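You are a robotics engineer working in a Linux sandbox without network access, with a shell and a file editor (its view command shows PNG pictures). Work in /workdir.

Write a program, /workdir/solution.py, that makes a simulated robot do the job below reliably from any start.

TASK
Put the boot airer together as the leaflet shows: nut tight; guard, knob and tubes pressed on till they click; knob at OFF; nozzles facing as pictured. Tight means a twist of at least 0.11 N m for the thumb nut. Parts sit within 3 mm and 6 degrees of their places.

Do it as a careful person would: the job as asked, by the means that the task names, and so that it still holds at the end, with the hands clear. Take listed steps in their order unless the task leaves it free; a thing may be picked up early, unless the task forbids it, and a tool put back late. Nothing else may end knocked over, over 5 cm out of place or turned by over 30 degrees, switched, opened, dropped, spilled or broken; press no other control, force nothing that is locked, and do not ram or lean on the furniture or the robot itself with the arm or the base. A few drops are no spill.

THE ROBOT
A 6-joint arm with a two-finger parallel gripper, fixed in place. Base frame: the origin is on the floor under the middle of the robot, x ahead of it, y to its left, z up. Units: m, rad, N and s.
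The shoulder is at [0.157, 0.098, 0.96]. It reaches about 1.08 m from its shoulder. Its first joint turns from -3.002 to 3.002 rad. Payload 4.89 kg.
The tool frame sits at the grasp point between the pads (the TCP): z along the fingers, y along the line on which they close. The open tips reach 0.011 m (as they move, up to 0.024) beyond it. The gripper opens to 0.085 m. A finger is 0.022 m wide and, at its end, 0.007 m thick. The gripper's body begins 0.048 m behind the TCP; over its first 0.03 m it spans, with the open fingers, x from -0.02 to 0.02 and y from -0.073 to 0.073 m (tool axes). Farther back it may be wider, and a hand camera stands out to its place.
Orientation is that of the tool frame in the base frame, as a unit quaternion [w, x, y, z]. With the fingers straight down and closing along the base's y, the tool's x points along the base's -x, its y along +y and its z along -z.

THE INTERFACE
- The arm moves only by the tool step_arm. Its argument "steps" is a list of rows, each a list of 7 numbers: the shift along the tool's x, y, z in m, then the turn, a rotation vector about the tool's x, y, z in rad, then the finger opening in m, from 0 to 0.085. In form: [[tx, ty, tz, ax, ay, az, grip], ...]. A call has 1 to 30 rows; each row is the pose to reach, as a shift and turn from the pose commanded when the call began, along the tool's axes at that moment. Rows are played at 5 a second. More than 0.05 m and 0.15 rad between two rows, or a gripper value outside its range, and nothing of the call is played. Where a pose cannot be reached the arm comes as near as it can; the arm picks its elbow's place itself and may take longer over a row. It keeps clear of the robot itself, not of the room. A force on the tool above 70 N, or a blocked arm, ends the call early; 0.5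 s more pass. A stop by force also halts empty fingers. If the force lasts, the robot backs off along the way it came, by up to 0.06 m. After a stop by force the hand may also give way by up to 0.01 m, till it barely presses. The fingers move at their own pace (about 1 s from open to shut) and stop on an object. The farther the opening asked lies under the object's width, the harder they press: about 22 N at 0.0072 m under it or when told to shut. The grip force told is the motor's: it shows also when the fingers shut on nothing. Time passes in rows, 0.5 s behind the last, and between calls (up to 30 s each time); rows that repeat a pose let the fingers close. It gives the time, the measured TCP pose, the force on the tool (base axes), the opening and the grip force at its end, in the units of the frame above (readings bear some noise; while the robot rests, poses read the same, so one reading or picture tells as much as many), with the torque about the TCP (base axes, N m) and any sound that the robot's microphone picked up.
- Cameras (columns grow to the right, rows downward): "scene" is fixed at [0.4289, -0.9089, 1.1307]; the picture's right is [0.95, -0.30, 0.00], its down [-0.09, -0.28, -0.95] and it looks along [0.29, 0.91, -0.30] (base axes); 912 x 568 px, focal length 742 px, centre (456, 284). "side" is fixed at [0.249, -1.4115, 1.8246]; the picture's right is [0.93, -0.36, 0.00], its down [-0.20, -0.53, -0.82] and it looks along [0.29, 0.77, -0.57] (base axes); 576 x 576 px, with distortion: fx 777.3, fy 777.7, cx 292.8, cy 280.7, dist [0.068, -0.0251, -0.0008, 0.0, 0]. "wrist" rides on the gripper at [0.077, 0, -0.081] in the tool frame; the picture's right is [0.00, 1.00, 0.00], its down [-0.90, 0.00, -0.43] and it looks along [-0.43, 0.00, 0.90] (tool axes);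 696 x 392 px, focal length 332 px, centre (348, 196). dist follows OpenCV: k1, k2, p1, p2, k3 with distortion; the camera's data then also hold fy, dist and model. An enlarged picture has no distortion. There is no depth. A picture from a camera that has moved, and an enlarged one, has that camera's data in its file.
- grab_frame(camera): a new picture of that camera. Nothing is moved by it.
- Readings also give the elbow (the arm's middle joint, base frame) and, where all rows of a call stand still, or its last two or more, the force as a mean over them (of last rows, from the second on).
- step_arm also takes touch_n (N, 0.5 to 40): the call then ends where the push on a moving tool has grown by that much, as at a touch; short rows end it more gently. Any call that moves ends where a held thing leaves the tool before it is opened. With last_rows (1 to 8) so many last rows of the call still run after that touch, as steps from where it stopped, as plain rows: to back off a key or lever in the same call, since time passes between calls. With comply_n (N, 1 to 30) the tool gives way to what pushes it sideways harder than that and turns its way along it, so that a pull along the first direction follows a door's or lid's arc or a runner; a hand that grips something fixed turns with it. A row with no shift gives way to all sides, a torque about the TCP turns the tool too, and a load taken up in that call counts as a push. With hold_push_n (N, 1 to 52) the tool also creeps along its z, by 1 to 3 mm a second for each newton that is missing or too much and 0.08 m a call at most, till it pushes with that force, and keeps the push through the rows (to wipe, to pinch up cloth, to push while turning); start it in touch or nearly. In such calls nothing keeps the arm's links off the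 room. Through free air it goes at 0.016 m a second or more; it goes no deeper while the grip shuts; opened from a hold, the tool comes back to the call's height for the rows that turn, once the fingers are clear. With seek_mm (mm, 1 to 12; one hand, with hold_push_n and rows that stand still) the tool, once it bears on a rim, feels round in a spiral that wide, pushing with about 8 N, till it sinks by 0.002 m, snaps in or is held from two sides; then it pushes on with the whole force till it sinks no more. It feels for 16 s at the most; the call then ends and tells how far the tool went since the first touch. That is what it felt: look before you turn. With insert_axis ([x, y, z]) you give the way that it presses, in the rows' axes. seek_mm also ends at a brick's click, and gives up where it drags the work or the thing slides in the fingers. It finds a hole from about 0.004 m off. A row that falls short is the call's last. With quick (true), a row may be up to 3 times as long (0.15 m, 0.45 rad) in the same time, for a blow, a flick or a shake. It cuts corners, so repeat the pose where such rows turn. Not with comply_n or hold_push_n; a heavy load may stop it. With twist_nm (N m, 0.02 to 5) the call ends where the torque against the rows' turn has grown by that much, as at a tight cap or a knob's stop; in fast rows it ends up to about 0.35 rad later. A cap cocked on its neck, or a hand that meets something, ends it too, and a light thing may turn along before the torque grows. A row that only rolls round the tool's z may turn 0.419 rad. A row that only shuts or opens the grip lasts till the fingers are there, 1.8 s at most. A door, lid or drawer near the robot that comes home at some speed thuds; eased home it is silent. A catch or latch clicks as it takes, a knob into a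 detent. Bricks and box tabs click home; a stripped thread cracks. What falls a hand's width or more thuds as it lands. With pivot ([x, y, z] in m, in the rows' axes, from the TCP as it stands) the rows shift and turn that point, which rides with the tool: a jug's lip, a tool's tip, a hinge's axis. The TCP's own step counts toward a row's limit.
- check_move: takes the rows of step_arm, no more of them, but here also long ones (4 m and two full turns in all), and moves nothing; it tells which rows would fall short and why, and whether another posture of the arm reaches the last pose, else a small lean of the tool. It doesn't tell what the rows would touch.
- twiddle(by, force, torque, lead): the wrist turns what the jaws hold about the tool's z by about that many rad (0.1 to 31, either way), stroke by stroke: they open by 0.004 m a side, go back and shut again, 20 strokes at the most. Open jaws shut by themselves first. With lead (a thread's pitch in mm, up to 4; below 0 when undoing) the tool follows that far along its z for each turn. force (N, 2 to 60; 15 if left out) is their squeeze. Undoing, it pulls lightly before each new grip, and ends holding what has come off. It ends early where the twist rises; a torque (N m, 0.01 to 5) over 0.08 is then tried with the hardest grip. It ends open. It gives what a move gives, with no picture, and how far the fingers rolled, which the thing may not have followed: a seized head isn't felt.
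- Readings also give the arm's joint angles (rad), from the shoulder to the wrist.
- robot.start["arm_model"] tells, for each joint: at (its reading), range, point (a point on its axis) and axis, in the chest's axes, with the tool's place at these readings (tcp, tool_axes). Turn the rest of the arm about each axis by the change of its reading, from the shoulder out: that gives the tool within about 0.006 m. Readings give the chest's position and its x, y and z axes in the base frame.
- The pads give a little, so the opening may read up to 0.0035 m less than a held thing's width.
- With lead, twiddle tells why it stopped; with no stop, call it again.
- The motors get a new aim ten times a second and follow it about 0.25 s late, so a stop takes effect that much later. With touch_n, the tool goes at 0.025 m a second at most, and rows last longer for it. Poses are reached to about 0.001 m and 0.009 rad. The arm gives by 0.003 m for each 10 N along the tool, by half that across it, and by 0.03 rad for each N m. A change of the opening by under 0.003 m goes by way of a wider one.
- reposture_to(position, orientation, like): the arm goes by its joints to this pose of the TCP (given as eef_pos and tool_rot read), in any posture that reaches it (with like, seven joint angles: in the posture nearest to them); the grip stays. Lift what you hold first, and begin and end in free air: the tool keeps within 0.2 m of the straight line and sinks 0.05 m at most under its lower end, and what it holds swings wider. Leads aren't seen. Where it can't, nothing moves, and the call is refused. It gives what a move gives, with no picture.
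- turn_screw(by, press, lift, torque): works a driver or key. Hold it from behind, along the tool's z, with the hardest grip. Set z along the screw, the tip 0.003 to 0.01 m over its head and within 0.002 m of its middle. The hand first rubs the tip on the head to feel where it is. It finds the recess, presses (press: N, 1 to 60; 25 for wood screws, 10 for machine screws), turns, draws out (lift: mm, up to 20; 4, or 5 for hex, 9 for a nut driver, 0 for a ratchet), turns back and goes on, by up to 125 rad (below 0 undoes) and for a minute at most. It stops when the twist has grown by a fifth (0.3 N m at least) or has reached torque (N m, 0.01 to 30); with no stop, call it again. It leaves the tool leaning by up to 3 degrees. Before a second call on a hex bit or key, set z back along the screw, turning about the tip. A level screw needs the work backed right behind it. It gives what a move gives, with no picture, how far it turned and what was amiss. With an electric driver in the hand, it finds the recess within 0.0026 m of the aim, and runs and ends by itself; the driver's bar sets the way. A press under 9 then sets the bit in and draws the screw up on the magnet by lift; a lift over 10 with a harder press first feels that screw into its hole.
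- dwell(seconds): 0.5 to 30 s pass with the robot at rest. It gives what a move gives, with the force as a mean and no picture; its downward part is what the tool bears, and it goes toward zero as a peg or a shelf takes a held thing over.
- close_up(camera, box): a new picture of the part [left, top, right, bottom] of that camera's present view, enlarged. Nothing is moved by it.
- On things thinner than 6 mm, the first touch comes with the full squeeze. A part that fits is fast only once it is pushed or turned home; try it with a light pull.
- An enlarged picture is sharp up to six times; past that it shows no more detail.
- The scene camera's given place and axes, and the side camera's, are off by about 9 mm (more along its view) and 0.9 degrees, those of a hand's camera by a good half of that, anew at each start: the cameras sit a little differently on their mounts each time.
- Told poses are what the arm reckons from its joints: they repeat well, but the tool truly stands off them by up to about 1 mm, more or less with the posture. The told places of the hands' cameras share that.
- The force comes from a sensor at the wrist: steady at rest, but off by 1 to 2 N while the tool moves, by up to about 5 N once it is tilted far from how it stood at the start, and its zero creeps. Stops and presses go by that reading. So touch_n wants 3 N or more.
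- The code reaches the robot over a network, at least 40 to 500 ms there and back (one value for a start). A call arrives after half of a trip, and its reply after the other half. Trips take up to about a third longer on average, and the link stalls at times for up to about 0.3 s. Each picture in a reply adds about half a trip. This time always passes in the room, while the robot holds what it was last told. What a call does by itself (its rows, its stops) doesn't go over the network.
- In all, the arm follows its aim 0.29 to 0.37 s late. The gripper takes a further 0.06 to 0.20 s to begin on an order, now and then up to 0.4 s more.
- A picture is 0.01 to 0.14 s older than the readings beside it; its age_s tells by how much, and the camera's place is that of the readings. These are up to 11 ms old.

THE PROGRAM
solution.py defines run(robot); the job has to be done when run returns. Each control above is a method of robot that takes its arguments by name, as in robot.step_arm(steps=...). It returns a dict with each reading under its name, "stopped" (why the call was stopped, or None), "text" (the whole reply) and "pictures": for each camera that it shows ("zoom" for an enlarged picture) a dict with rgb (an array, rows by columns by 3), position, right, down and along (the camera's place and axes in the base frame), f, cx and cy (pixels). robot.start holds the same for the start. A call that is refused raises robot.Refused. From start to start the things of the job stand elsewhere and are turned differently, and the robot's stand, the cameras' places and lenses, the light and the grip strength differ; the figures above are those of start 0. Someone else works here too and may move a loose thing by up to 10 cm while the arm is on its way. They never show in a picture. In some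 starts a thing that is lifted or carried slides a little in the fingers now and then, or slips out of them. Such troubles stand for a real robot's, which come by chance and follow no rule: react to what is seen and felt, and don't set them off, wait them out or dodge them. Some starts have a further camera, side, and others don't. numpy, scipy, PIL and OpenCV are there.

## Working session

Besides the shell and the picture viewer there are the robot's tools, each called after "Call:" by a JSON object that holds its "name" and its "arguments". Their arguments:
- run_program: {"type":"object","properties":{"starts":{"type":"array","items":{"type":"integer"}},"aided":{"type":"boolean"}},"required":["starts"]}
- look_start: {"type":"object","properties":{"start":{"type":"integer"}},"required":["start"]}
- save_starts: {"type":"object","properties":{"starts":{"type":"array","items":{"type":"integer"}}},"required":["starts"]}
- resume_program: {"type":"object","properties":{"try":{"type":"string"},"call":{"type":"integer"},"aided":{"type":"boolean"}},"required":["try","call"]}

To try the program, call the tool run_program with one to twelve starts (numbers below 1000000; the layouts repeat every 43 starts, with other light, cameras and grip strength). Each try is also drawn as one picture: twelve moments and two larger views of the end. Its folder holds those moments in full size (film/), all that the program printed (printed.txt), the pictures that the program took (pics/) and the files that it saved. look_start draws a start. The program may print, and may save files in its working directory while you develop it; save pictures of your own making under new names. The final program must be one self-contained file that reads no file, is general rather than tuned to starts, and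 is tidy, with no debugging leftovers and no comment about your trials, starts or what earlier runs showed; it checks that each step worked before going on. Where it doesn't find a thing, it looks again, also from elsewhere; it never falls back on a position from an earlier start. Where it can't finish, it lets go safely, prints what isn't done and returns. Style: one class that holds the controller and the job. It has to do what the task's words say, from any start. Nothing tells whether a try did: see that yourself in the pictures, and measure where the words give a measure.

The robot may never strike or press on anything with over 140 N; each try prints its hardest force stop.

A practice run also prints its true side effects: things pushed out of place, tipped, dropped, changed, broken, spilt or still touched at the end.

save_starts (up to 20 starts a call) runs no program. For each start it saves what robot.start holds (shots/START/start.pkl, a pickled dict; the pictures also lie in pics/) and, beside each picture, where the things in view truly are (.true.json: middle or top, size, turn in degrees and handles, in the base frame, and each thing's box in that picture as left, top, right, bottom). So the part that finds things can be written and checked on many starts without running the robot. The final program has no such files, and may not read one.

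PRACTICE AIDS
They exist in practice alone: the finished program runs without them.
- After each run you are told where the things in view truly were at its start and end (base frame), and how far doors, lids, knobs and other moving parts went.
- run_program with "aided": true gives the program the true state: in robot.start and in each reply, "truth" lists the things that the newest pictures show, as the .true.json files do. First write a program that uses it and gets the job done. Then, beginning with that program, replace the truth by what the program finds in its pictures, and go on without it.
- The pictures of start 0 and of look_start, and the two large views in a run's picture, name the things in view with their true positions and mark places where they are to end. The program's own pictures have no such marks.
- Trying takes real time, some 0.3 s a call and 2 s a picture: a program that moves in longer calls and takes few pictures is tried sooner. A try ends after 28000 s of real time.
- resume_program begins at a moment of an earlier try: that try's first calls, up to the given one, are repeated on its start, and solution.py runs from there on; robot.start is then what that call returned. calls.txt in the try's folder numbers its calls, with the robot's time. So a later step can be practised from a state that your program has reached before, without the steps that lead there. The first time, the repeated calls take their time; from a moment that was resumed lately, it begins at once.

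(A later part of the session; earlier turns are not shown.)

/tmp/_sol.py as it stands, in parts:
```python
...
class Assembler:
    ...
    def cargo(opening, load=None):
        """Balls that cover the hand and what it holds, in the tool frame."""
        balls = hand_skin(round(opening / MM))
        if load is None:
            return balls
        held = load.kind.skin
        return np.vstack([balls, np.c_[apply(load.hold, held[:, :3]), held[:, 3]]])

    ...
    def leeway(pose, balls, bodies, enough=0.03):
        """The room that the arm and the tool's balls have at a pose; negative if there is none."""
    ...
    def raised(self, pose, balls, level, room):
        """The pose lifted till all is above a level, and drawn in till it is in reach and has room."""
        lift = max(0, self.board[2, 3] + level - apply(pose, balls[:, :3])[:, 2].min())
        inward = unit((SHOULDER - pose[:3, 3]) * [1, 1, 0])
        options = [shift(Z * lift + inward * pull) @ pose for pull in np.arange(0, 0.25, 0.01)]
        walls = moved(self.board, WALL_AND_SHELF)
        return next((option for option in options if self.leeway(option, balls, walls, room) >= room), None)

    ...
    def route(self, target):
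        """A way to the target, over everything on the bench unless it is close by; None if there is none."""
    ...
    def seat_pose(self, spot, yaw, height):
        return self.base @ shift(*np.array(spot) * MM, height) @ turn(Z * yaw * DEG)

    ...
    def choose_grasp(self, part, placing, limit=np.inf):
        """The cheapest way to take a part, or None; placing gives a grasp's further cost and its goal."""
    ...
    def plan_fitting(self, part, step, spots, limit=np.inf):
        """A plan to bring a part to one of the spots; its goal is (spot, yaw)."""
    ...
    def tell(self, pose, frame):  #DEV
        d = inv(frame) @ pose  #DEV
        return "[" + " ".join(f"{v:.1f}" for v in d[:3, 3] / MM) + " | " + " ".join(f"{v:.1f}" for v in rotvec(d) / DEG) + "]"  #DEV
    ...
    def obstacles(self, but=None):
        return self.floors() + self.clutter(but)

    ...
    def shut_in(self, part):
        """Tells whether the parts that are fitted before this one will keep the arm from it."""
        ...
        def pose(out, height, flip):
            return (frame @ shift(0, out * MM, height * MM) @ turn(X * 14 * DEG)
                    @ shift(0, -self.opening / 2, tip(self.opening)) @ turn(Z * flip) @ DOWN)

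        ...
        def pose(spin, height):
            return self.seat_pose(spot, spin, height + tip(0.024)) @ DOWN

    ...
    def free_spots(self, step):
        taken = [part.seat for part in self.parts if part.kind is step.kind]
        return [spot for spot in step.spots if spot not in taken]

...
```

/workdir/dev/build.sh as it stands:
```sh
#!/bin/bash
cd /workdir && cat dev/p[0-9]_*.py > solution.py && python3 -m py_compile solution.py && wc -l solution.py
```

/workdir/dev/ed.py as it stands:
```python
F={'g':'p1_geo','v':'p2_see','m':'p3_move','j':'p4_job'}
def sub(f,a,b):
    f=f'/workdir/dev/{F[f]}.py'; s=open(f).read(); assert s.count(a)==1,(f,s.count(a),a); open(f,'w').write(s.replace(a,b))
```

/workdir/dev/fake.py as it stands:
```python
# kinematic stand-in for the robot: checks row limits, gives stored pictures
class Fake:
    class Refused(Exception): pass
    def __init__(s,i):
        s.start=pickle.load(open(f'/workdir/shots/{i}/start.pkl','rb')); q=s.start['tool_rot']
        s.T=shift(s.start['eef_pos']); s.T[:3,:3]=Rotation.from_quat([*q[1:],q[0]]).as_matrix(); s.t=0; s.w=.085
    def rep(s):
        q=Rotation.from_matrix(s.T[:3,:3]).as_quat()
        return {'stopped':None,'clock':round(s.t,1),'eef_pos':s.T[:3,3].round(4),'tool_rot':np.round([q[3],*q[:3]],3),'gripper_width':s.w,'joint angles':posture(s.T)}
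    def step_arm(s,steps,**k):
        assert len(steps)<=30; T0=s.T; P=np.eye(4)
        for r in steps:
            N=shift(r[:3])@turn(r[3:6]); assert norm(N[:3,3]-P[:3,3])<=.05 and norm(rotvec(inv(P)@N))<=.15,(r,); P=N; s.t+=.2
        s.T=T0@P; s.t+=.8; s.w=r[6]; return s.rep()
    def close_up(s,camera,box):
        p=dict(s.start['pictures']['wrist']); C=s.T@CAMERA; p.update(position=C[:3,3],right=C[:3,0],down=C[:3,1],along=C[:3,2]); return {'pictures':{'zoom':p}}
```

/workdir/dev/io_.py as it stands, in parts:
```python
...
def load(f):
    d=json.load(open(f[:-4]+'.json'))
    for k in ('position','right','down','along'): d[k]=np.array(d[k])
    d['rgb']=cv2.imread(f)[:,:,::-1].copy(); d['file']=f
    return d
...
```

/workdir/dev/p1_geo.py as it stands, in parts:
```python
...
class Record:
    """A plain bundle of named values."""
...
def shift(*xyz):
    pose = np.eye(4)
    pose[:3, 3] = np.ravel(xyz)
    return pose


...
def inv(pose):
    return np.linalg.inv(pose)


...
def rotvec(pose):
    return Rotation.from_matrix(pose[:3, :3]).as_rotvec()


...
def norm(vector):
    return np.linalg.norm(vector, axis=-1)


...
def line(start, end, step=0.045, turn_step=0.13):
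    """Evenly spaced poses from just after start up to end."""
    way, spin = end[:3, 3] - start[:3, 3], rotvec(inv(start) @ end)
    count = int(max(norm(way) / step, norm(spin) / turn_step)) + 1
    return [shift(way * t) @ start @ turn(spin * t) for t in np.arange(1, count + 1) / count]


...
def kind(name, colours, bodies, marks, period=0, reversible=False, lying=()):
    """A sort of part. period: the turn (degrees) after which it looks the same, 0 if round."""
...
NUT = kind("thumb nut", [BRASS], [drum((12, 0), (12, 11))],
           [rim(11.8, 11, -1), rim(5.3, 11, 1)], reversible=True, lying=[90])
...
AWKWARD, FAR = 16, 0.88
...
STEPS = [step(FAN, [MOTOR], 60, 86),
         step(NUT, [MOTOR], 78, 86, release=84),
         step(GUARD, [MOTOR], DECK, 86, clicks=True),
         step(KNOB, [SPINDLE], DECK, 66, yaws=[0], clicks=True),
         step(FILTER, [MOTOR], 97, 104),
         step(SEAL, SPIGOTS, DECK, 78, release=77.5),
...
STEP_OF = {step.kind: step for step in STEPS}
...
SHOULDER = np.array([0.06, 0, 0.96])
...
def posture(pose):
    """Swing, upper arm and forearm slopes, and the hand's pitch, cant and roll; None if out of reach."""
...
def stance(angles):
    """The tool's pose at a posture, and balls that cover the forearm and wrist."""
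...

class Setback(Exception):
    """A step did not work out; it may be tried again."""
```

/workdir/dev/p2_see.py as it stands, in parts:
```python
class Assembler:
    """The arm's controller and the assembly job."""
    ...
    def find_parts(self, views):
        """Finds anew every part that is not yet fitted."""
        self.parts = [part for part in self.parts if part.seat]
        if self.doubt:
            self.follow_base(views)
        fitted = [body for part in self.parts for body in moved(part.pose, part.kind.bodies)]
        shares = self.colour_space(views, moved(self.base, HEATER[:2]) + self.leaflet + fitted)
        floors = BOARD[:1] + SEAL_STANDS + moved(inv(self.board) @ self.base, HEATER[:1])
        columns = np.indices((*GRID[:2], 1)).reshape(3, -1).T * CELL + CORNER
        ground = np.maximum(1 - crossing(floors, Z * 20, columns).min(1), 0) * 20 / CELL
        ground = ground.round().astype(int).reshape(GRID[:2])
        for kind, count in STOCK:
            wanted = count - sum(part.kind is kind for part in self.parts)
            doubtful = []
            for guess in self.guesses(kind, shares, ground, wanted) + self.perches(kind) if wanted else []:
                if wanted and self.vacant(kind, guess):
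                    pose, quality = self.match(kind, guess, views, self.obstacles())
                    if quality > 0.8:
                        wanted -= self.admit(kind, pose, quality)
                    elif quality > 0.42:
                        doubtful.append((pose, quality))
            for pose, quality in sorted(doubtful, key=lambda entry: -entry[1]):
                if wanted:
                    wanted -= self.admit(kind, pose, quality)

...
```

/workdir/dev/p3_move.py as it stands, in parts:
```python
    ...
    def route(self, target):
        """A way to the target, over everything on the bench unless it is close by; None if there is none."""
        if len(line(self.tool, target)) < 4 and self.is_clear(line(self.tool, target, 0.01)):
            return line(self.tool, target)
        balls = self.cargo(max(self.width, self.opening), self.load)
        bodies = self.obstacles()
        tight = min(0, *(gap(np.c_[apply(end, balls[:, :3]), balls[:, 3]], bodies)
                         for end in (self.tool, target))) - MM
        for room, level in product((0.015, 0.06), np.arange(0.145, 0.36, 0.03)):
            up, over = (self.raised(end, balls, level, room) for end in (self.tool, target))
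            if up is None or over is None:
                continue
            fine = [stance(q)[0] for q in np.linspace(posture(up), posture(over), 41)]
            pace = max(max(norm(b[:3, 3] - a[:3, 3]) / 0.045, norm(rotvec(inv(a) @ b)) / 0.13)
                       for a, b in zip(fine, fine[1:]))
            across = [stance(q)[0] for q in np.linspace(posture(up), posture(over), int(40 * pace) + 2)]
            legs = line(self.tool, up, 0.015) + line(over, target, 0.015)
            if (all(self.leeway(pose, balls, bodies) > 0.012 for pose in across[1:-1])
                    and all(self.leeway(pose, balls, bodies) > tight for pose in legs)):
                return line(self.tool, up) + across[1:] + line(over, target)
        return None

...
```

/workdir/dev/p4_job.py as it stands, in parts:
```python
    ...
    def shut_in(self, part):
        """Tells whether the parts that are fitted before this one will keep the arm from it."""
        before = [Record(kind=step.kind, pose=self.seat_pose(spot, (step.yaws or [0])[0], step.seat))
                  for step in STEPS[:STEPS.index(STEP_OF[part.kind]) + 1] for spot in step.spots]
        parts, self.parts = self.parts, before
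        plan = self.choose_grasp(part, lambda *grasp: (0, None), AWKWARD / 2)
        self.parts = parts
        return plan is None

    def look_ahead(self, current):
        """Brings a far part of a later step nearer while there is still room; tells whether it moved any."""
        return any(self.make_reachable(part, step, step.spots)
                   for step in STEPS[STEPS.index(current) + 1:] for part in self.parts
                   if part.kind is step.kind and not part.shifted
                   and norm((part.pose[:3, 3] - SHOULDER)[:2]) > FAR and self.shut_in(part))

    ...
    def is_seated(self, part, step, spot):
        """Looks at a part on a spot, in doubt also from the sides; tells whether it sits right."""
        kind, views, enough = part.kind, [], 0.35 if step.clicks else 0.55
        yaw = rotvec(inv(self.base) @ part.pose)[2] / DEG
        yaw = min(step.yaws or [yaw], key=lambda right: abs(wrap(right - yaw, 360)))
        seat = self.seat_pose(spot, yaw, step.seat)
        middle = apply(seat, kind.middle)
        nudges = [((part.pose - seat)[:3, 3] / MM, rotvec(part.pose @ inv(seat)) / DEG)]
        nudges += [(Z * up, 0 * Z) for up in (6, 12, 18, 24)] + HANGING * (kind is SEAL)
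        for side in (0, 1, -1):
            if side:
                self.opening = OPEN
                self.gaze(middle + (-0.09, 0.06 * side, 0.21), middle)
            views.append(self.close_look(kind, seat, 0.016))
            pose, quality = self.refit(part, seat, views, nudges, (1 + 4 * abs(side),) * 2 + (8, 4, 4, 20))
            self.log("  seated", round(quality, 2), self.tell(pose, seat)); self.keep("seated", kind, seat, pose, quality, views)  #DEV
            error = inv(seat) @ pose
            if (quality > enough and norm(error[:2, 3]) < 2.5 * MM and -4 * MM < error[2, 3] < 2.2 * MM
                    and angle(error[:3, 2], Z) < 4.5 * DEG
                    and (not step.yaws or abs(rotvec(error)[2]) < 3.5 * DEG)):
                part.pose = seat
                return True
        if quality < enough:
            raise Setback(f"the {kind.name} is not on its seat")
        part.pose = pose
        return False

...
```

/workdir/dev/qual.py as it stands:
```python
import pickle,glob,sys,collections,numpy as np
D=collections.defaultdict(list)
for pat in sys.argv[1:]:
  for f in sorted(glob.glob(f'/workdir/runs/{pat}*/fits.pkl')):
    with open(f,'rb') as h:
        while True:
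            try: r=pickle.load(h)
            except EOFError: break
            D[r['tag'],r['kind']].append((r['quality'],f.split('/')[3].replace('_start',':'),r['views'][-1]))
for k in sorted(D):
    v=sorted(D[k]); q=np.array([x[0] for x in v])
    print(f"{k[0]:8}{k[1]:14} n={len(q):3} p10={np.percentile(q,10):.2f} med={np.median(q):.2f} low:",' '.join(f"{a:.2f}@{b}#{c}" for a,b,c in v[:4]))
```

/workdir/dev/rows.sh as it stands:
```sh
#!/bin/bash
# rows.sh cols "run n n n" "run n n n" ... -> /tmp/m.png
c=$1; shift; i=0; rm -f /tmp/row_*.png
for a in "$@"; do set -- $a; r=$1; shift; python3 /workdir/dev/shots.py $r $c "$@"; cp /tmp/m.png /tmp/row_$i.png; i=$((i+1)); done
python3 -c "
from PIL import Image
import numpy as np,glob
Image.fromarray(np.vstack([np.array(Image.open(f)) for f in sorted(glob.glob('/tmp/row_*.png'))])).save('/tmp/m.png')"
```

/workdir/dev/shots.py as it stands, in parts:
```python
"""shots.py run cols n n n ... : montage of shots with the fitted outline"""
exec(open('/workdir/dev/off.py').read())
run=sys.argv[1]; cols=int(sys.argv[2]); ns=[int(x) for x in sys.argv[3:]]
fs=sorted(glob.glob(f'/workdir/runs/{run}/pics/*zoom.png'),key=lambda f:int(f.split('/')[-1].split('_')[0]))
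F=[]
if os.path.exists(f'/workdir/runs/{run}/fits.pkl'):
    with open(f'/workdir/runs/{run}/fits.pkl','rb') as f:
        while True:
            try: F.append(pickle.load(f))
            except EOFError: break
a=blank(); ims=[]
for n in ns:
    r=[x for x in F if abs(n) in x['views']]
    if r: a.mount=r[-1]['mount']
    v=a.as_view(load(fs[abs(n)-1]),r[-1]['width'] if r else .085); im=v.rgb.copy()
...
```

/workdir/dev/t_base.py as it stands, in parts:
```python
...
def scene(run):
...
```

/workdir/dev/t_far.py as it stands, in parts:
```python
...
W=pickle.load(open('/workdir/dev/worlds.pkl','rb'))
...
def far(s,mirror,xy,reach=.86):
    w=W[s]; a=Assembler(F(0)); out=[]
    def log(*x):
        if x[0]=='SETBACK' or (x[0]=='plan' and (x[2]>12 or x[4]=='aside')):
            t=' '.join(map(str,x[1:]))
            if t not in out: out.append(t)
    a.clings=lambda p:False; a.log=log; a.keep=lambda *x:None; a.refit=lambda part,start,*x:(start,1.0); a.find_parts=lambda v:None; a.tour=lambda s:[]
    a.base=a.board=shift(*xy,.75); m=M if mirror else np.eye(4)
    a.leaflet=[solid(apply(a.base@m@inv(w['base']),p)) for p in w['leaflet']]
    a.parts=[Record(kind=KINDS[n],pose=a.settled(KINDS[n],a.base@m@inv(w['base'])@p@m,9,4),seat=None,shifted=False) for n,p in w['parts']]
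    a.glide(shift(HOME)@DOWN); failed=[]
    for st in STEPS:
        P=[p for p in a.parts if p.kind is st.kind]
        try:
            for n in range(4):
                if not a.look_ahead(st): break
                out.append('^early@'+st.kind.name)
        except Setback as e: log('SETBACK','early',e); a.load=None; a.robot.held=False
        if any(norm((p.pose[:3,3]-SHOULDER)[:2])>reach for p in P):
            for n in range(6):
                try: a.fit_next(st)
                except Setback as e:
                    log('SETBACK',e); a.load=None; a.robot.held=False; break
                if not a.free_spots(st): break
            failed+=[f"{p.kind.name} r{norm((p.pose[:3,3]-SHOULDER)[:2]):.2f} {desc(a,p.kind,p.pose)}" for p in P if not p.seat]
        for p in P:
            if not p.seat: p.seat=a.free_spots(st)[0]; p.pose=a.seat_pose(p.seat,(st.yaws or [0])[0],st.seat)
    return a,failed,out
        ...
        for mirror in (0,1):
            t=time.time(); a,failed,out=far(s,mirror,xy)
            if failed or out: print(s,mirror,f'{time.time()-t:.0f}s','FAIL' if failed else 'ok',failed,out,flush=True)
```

```bash
cd /workdir; export OMP_NUM_THREADS=1; grep -h "aside" runs/02[01]*/log.txt runs/01[3-9]*/log.txt | awk '{print $4,$5}' | sort | uniq -c; python3 - <<'E'
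exec(open('/workdir/dev/ed.py').read())
sub('j','''        before = [Record(kind=step.kind, pose=self.seat_pose(spot, (step.yaws or [0])[0], step.seat))
                  for step in STEPS[:STEPS.index(STEP_OF[part.kind]) + 1] for spot in step.spots]
        parts, self.parts = self.parts, before
        plan = self.choose_grasp(part, lambda *grasp: (0, None), AWKWARD / 2)
        self.parts = parts
        return plan is None
''','''        outward = (part.pose[:3, 3] - SHOULDER) * [1, 1, 0]
        if norm(outward) < FAR:
            return False
        parts, farther = self.parts, Record(kind=part.kind, pose=shift(outward * 0.008) @ part.pose)
        self.parts = [Record(kind=step.kind, pose=self.seat_pose(spot, (step.yaws or [0])[0], step.seat))
                      for step in STEPS[:STEPS.index(STEP_OF[part.kind]) + 1] for spot in step.spots]
        plan = self.choose_grasp(farther, lambda *grasp: (0, None), AWKWARD)
        self.parts = parts
        return plan is None
''')
sub('j','''                   if part.kind is step.kind and not part.shifted
                   and norm((part.pose[:3, 3] - SHOULDER)[:2]) > FAR and self.shut_in(part))''','''                   if part.kind is step.kind and not part.shifted and self.shut_in(part))''')
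s=open('/workdir/dev/t_far.py').read()
s=s.replace("far(s,mirror,xy)\n            if","far(s,mirror,xy if xy[0] else W[s]['base'][:2,3])\n            if")
open('/workdir/dev/t_far.py','w').write(s)
E
timeout 570 python3 dev/t_far.py 0 0
```

```text
      6 boot nozzle
      8 mitten nozzle
    124 seal ring
      2 short tube
0 1 8s ok [] ['long tube 7.1 (0, 0.0, 80, 46) aside', '^early@fan wheel']
6 1 5s ok [] ['mitten nozzle 28.6 (2, 285.0, 120, 48) aside', '^early@fan wheel']
7 0 8s ok [] ['short tube 13.2 (2, 0.0, 70, 46) ((-20, -128), 240)']
7 1 3s ok [] ['boot nozzle 6.3 (2, 90.0, -20, 75) aside', '^early@fan wheel']
8 0 9s ok [] ['boot nozzle 11.7 (0, 0.0, -50, 44) aside', '^early@fan wheel']
```

```bash
cd /workdir; export OMP_NUM_THREADS=1; timeout 570 python3 dev/t_far.py .78 .14 | cut -c1-330
```

```text
0 1 6s ok [] ['long tube 7.9 (1, 0.0, 70, 46) aside', '^early@fan wheel']
2 0 8s ok [] ['mitten nozzle 28.1 (2, 270.0, -130, 48) aside', '^early@fan wheel']
2 1 5s ok [] ['mitten nozzle 25.0 (2, 75.0, -90, 48) aside', 'mitten nozzle 35.2 (2, 90.0, -50, 42) ((-20, 128), 270)']
6 0 5s ok [] ['mitten nozzle 14.2 (1, 90.0, 110, 64) aside', 'mitten nozzle 13.6 (1, 270.0, -70, 64) ((-20, 128), 90)']
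6 1 3s ok [] ['mitten nozzle 32.9 (2, 105.0, -120, 42) aside', '^early@fan wheel']
7 0 9s FAIL ['short tube r0.70 [-246.   368.7   40. ] tilt 0.0 yaw -0.0', 'short tube r0.95 [ 167.4 -322.     7.6] tilt 89.9 yaw -5.3'] ['short tube 13.0 (2, 0.0, 70, 46) ((-20, 128), 120)', 'there is no clear way for the arm']
7 1 2s ok [] ['boot nozzle 6.3 (2, 90.0, -20, 75) aside', '^early@fan wheel']
11 1 5s ok [] ['boot nozzle 5.5 (1, 180.0, -40, 44) aside']
17 1 4s ok [] ['long tube 6.3 (0, 0.0, 70, 46) aside', '^early@fan wheel']
18 0 8s ok [] ['mitten nozzle 13.5 (1, 270.0, -100, 64) aside', 'mitten nozzle 13.7 (1, 270.0, -70, 64) ((-20, 128), 90)']
18 1 5s ok [] ['long tube 6.1 (0, 0.0, 60, 46) aside', '^early@fan wheel', 'boot nozzle 13.9 (2, 90.0, 110, 75) aside', 'boot nozzle 12.3 (2, 90.0, 40, 75) ((50, 62), 0)']
```

```bash
cd /workdir; export OMP_NUM_THREADS=1; python3 - <<'E'
s=open('/workdir/dev/t_far.py').read()
s=s.replace("    a.base=a.board=shift","""    sd=a.set_down
    def set_down(place):
        p=a.load; sd(place); p.pose=place
    a.set_down=set_down
    a.base=a.board=shift""")
s=s.replace("log('SETBACK',e); a.load=None","log('SETBACK',e); os.environ.get('TB') and __import__('traceback').print_exc(); a.load=None")
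open('/workdir/dev/t_far.py','w').write(s)
E
cat > /tmp/t4.py <<'E'
import sys; sys.argv=sys.argv[:1]
exec(open('/workdir/dev/t_far.py').read())
tr=Assembler.travel
def travel(self,target):
    if self.route(target) is None:
        print('from',self.tell(self.tool,self.base),posture(self.tool),'to',self.tell(target,self.base),posture(target),self.load and self.load.kind.name)
        balls = self.cargo(max(self.width, self.opening), self.load); bodies=self.obstacles()
        for room, level in product((0.015, 0.06), np.arange(0.145, 0.36, 0.03)):
            up, over = (self.raised(end, balls, level, room) for end in (self.tool, target))
            if up is None or over is None: print('none',up is None,over is None); continue
            ac=[stance(q)[0] for q in np.linspace(posture(up), posture(over), 41)]
            print(room,round(level,3),[round(min(self.leeway(p,balls,bodies) for p in L)*1000) for L in (line(self.tool,up,.015),ac[1:-1],line(over,target,.015))],(up-self.tool)[:3,3],(over-target)[:3,3])
    tr(self,target)
Assembler.travel=travel
os.chdir('/tmp'); print(far(7,0,(.78,.14))[1:]); print(far(2,1,(.78,.14))[1:])
E
python3 /tmp/t4.py
```

```text
from [170.0 -322.2 52.4 | 7.3 159.9 -1.3] [-0.3758  1.0536  2.0284 -0.3352  0.0957  0.2682] to [-27.4 140.9 129.4 | 108.6 -62.7 76.0] [ 0.5105  0.9311  2.2794 -0.0358 -1.2215  1.6089] short tube
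0.015 0.145 [14, -1000, 14] [0.     0.     0.1234] [0.    0.    0.053]
0.015 0.175 [14, -1000, 14] [0.     0.     0.1534] [0.    0.    0.083]
0.015 0.205 [14, -1000, 14] [0.     0.     0.1834] [0.    0.    0.113]
0.015 0.235 [14, -1000, 14] [0.     0.     0.2134] [0.    0.    0.143]
0.015 0.265 [13, -1000, 14] [-0.049   0.01    0.2434] [0.    0.    0.173]
0.015 0.295 [13, -1000, 14] [-0.0588  0.012   0.2734] [0.    0.    0.203]
0.015 0.325 [13, -1000, 14] [-0.0686  0.014   0.3034] [0.    0.    0.233]
0.015 0.355 [12, -1000, 14] [-0.0686  0.014   0.3334] [0.    0.    0.263]
0.06 0.145 [14, -1000, 14] [0.     0.     0.1234] [0.    0.    0.053]
0.06 0.175 [14, -1000, 14] [0.     0.     0.1534] [0.    0.    0.083]
0.06 0.205 [14, -1000, 14] [0.     0.     0.1834] [0.    0.    0.113]
0.06 0.235 [12, -1000, 14] [-0.098   0.0201  0.2134] [0.    0.    0.143]
0.06 0.265 [12, -1000, 14] [-0.1078  0.0221  0.2434] [0.    0.    0.173]
0.06 0.295 [12, -1000, 14] [-0.1176  0.0241  0.2734] [0.    0.    0.203]
0.06 0.325 [12, -1000, 14] [-0.1176  0.0241  0.3034] [0.    0.    0.233]
0.06 0.355 [12, -1000, 14] [-0.1176  0.0241  0.3334] [0.    0.    0.263]
(['short tube r0.70 [-246.   368.7   40. ] tilt 0.0 yaw -0.0', 'short tube r0.95 [ 167.4 -322.     7.6] tilt 89.9 yaw -5.3'], ['short tube 13.0 (2, 0.0, 70, 46) ((-20, 128), 120)', 'there is no clear way for the arm'])
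([], ['mitten nozzle 25.0 (2, 75.0, -90, 48) aside', 'mitten nozzle 13.6 (1, 90.0, -50, 64) ((-20, 128), 270)'])
```

```bash
cd /workdir; export OMP_NUM_THREADS=1; sed -i 's/^            print(room,round.*/            print([(posture(p) is None, round(float(norm(stance(q)[1][:19,:3]-apply(p@CAMERA,-Z*.02)).min()),3), round(float(norm((apply(p,-Z*HAND_LENGTH)-SHOULDER)[:2])),2)) for p,q in zip(ac[::3],np.linspace(posture(up), posture(over), 41)[::3])]); break/; s/; print(far(2,1.*//' /tmp/t4.py; python3 /tmp/t4.py
```

```text
from [170.0 -322.2 52.4 | 7.3 159.9 -1.3] [-0.3758  1.0536  2.0284 -0.3352  0.0957  0.2682] to [-27.4 140.9 129.4 | 108.6 -62.7 76.0] [ 0.5105  0.9311  2.2794 -0.0358 -1.2215  1.6089] short tube
[(False, 0.149, 0.83), (False, 0.145, 0.82), (False, 0.141, 0.82), (False, 0.134, 0.81), (False, 0.126, 0.81), (False, 0.116, 0.81), (False, 0.105, 0.8), (False, 0.094, 0.79), (False, 0.086, 0.79), (False, 0.08, 0.78), (False, 0.08, 0.78), (False, 0.085, 0.77), (False, 0.093, 0.76), (False, 0.104, 0.75)]
(['short tube r0.70 [-246.   368.7   40. ] tilt 0.0 yaw -0.0', 'short tube r0.95 [ 167.4 -322.     7.6] tilt 89.9 yaw -5.3'], ['short tube 13.0 (2, 0.0, 70, 46) ((-20, 128), 120)', 'there is no clear way for the arm'])
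```

```bash
cd /workdir; export OMP_NUM_THREADS=1; python3 - <<'E'
exec(open('/workdir/dev/ed.py').read())
sub('g','''class Setback(Exception):''','''def sweep(start, end):
    """The tool's poses from just after one posture up to another, in rows that the arm accepts."""
    fine = [stance(angles)[0] for angles in np.linspace(start, end, 41)]
    pace = max(max(norm(b[:3, 3] - a[:3, 3]) / 0.045, norm(rotvec(inv(a) @ b)) / 0.13)
               for a, b in zip(fine, fine[1:]))
    return [stance(angles)[0] for angles in np.linspace(start, end, int(40 * pace) + 2)[1:]]


class Setback(Exception):''')
sub('m','''        for room, level in product((0.015, 0.06), np.arange(0.145, 0.36, 0.03)):''','''        for cant, room, level in product((1, 0.6), (0.015, 0.06), np.arange(0.145, 0.36, 0.03)):''')
sub('m','''            fine = [stance(q)[0] for q in np.linspace(posture(up), posture(over), 41)]
            pace = max(max(norm(b[:3, 3] - a[:3, 3]) / 0.045, norm(rotvec(inv(a) @ b)) / 0.13)
                       for a, b in zip(fine, fine[1:]))
            across = [stance(q)[0] for q in np.linspace(posture(up), posture(over), int(40 * pace) + 2)]
''','''            stops = [posture(up), posture(over)]
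            stops[1:1] = [angles * [1, 1, 1, 1, cant, 1] for angles in stops if cant < 1]
            across = [pose for a, b in zip(stops, stops[1:]) for pose in sweep(a, b)]
''')
sub('m','for pose in across[1:-1])','for pose in across[:-1])')
sub('m','line(self.tool, up) + across[1:] + line(over, target)','line(self.tool, up) + across + line(over, target)')
E
python3 /tmp/t4.py; python3 dev/t_job.py 0 | cut -c1-300; bash dev/build.sh
```

```text
([], ['short tube 13.0 (2, 0.0, 70, 46) ((-20, 128), 120)'])
0 19s sim 517 ['long tube 8.2 (0, 0.0, 80, 46) ((50, -62), 255)', 'long tube 8.2 (0, 0.0, 80, 46) ((50, -62), 255)', 'mitten nozzle 5.5 (1, 270.0, -10, 64) ((-20, -128), 90)', 'mitten nozzle 5.5 (1, 270.0, -10, 64) ((-20, -128), 90)', 'boot nozzle 13.8 (2, 90.0, 110, 75) aside', 'boot nozzle 13.8 (2
2 17s sim 511 ['mitten nozzle 11.7 (1, 270.0, -90, 64) aside', 'mitten nozzle 11.7 (1, 270.0, -90, 64) aside', 'mitten nozzle 13.4 (1, 270.0, -70, 64) ((-20, 128), 90)', 'mitten nozzle 13.4 (1, 270.0, -70, 64) ((-20, 128), 90)'] The boot airer is assembled.
4 17s sim 488 ['long tube 7.4 (0, 0.0, 60, 46) ((50, 62), 300)', 'long tube 7.4 (0, 0.0, 60, 46) ((50, 62), 300)'] The boot airer is assembled.
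7 16s sim 475 ['short tube 12.8 (2, 0.0, 70, 46) ((-20, -128), 240)', 'short tube 12.8 (2, 0.0, 70, 46) ((-20, -128), 240)'] The boot airer is assembled.
13 13s sim 484 [] The boot airer is assembled.
18 15s sim 525 ['long tube 7.0 (0, 0.0, 60, 46) ((50, -62), 300)', 'long tube 7.0 (0, 0.0, 60, 46) ((50, -62), 300)', 'mitten nozzle 13.1 (1, 270.0, -100, 64) aside', 'mitten nozzle 13.1 (1, 270.0, -100, 64) aside', 'mitten nozzle 13.7 (1, 270.0, -70, 64) ((-20, 128), 90)', 'mitten nozzle 13.7 (1, 2
1622 solution.py
```

```bash
cd /workdir; export OMP_NUM_THREADS=1; python3 - <<'E'
exec(open('/workdir/dev/ed.py').read())
sub('j','0.35 if step.clicks else 0.55','0.35 if step.clicks or part.kind is NUT else 0.55')
E
grep -n "nut" -A3 runs/021_start90/log.txt | cut -c1-150 | grep -v "found [^t]" | sed -n 1,24p; cat runs/02[01]*/log.txt | grep found | awk '{k=$4" "$5; q[k]=q[k]" "$6} END{for(k in q) print k":"q[k]}' | python3 -c "
import sys,numpy as np
for l in sys.stdin:
    k,v=l.split(':'); v=np.sort([float(x) for x in v.split()]); print(k,len(v),v[:6],np.median(v))"; bash dev/rows.sh 4 "021_start90 22 -22 36 -36" "021_start53 24 -24 22 -22" "021_start44 62 -62 63 -63"
```

```text
19:56 #16 found thumb nut 0.85 [-246.5 180.1 0.5 | -0.3 -3.9 -0.0]
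20-56 #16 base [734.5 108.2 749.9 | 0.0 -0.0 0.6] mount [-0.1 -5.4 -1.6 | 0.2 -0.0 -0.4] True
21-56 #16 plan fan wheel 0.1 (0, 0.0, 0, 61) ((-40, 40), 0)
22-79 #17   inspect 0.95 [-0.1 -0.3 -2.1 | 0.3 0.6 0.6] [-176.8 -60.1 -2.1 | 0.3 0.7 10.6]
--
30:104 #20 plan thumb nut 0.0 (0, 0.0, 0, 38) ((-40, 40), 0)
31-108 #21   inspect 0.92 [-0.7 -0.2 -0.5 | -0.8 1.5 0.0] [-247.5 179.9 -0.5 | -0.8 1.5 0.0]
32:108 #21 plan thumb nut 0.0 (0, 0.0, 0, 38) ((-40, 40), 0)
33-110 #22   inspect 0.48 [-0.1 -0.1 -0.6 | -0.8 1.6 0.0] [-247.5 179.9 -0.6 | -0.8 1.6 0.0]
34:110 #22 SETBACK the thumb nut is not where it was
35-146 #32 base 0.52 [0.1 0.1 0.0 | 0.0 0.0 -0.1]
--
53:146 #32 found thumb nut 0.84 [-185.1 105.3 0.1 | -0.5 -2.2 0.0]
54:146 #32 plan thumb nut 0.4 (0, 0.0, 0, 38) ((-40, 40), 0)
55-164 #33   inspect 0.92 [-0.6 -0.0 -0.3 | 0.6 0.8 0.0] [-185.9 105.3 -0.3 | 0.6 0.8 0.0]
56:164 #33 plan thumb nut 0.4 (0, 0.0, 0, 38) ((-40, 40), 0)
57-166 #34   inspect 0.95 [0.0 -0.1 -0.5 | 0.3 0.8 0.0] [-185.9 105.2 -0.5 | 0.3 0.8 0.0]
58-172 #34   grip [-0.4 -0.5 -0.1 | -0.2 -0.3 0.2] 0.0239 16.4 [0.6, -0.4, 0.6]
59-178 #35   hold 0.82 [0.3 0.5 1.0 | 0.1 1.9 -0.0] 0.0232
boot nozzle 146 [0.81 0.84 0.84 0.86 0.87 0.87] 0.99
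seal ring 210 [0.8  0.81 0.82 0.82 0.82 0.82] 0.85
timer knob 51 [0.64 0.64 0.65 0.67 0.67 0.67] 0.77
short tube 121 [0.79 0.79 0.8  0.8  0.81 0.81] 0.9
fan guard 50 [0.47 0.5  0.51 0.51 0.54 0.55] 0.815
fan wheel 24 [0.67 0.68 0.73 0.75 0.77 0.78] 0.815Traceback (most recent call last):
  File "<string>", line 4, in <module>
    k,v=l.split(':'); v=np.sort([float(x) for x in v.split()]); print(k,len(v),v[:6],np.median(v))
                                 ~~~~~^^^
ValueError: could not convert string to float: 'was'
```

View /tmp/m.png

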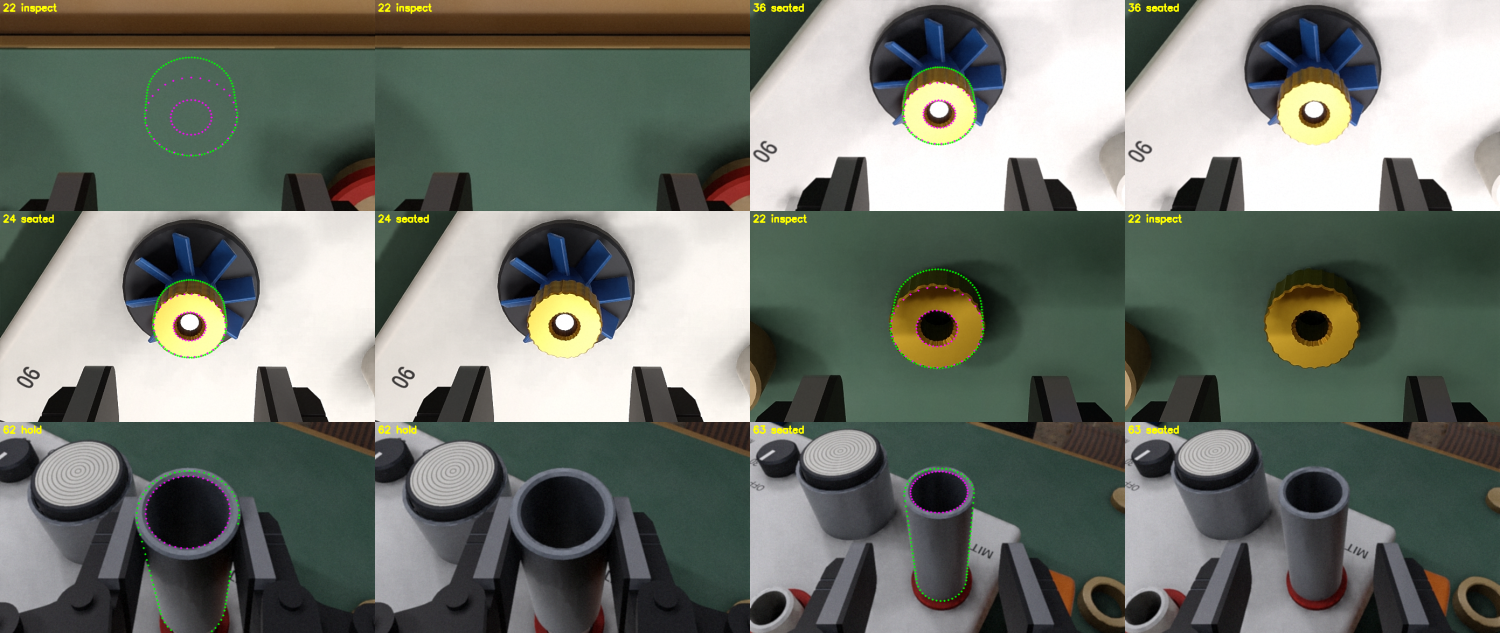

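```bash
cd /workdir; export OMP_NUM_THREADS=1; cat runs/02[01]*/log.txt | grep "[0-9] found" | awk '{k=$4" "$5; q[k]=q[k]" "$6} END{for(k in q) print k":"q[k]}' | python3 -c "
import sys,numpy as np
for l in sys.stdin:
    k,v=l.split(':'); v=np.sort([float(x) for x in v.split()]); print(k,len(v),v[:6],np.median(v))"
cat > /tmp/t.py <<'E'
__name__='x'
exec(open('/workdir/dev/t_base.py').read())
a,ends,views,parts=scene('021_start49')
a.doubt=0;a.chance=np.random.default_rng(0)
a.parts=[]
for st in STEPS:
  for spot in st.spots:
    p=Record(kind=st.kind,pose=a.seat_pose(spot,(st.yaws or [0])[0],st.seat),seat=None); a.parts.append(p)
    pl=a.plan_fitting(p,st,a.free_spots(st)); print(st.kind.name,spot,pl and (round(pl.cost,1),pl.info,pl.goal)); p.seat=spot
E
python3 /tmp/t.py; bash dev/build.sh
```

```text
boot nozzle 146 [0.81 0.84 0.84 0.86 0.87 0.87] 0.99
seal ring 210 [0.8  0.81 0.82 0.82 0.82 0.82] 0.85
timer knob 51 [0.64 0.64 0.65 0.67 0.67 0.67] 0.77
short tube 121 [0.79 0.79 0.8  0.8  0.81 0.81] 0.9
fan guard 50 [0.47 0.5  0.51 0.51 0.54 0.55] 0.815
fan wheel 24 [0.67 0.68 0.73 0.75 0.77 0.78] 0.815
thumb nut 25 [0.6  0.68 0.7  0.71 0.72 0.75] 0.83
long tube 133 [0.75 0.76 0.76 0.78 0.79 0.8 ] 0.91
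drip collar 135 [0.78 0.86 0.87 0.88 0.9  0.9 ] 0.96
mitten nozzle 136 [0.76 0.79 0.8  0.81 0.81 0.81] 0.98
air filter 51 [0.5  0.56 0.6  0.6  0.6  0.61] 0.66
fan wheel (-40, 40) (np.float64(0.0), (0, 0.0, 0, 61), ((-40, 40), 0))
thumb nut (-40, 40) (np.float64(0.0), (0, 0.0, 0, 38), ((-40, 40), 0))
fan guard (-40, 40) (np.float64(0.0), (0, 0.0, 0, 74), ((-40, 40), 0))
timer knob (-46, -52) (np.float64(0.6), (0, 326.25, 0, 48), ((-46, -52), 0))
air filter (-40, 40) (np.float64(0.9), (0, 0.0, 0, 66), ((-40, 40), 0))
seal ring (-20, 128) None
seal ring (-20, -128) None
seal ring (50, 62) None
seal ring (50, -62) None
short tube (-20, 128) (np.float64(0.0), (0, 0.0, 0, 46), ((-20, -128), 0))
short tube (-20, -128) (np.float64(0.0), (0, 0.0, 0, 46), ((-20, -128), 0))
long tube (50, 62) (np.float64(0.0), (0, 0.0, 0, 46), ((50, -62), 0))
long tube (50, -62) (np.float64(0.0), (0, 0.0, 0, 46), ((50, -62), 0))
drip collar (50, 62) (np.float64(19.6), (0, 315.0, 40, 72), ((50, -62), 0))
drip collar (50, -62) (np.float64(18.7), (0, 330.0, 40, 72), ((50, -62), 345))
mitten nozzle (-20, 128) (np.float64(1.7), (0, 180.0, 0, 32), ((-20, -128), 90))
mitten nozzle (-20, -128) (np.float64(1.7), (0, 180.0, 0, 32), ((-20, -128), 90))
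boot nozzle (50, 62) (np.float64(0.0), (0, 0.0, 0, 44), ((50, -62), 0))
boot nozzle (50, -62) (np.float64(0.0), (0, 0.0, 0, 44), ((50, -62), 0))
1622 solution.py
```

```bash
cd /workdir; export OMP_NUM_THREADS=1; python3 - <<'E'
exec(open('/workdir/dev/ed.py').read())
sub('v','elif quality > 0.42:','elif quality > (0.33 if self.doubt > 1 else 0.42):')
E
bash dev/build.sh
```

```text
1622 solution.py
```

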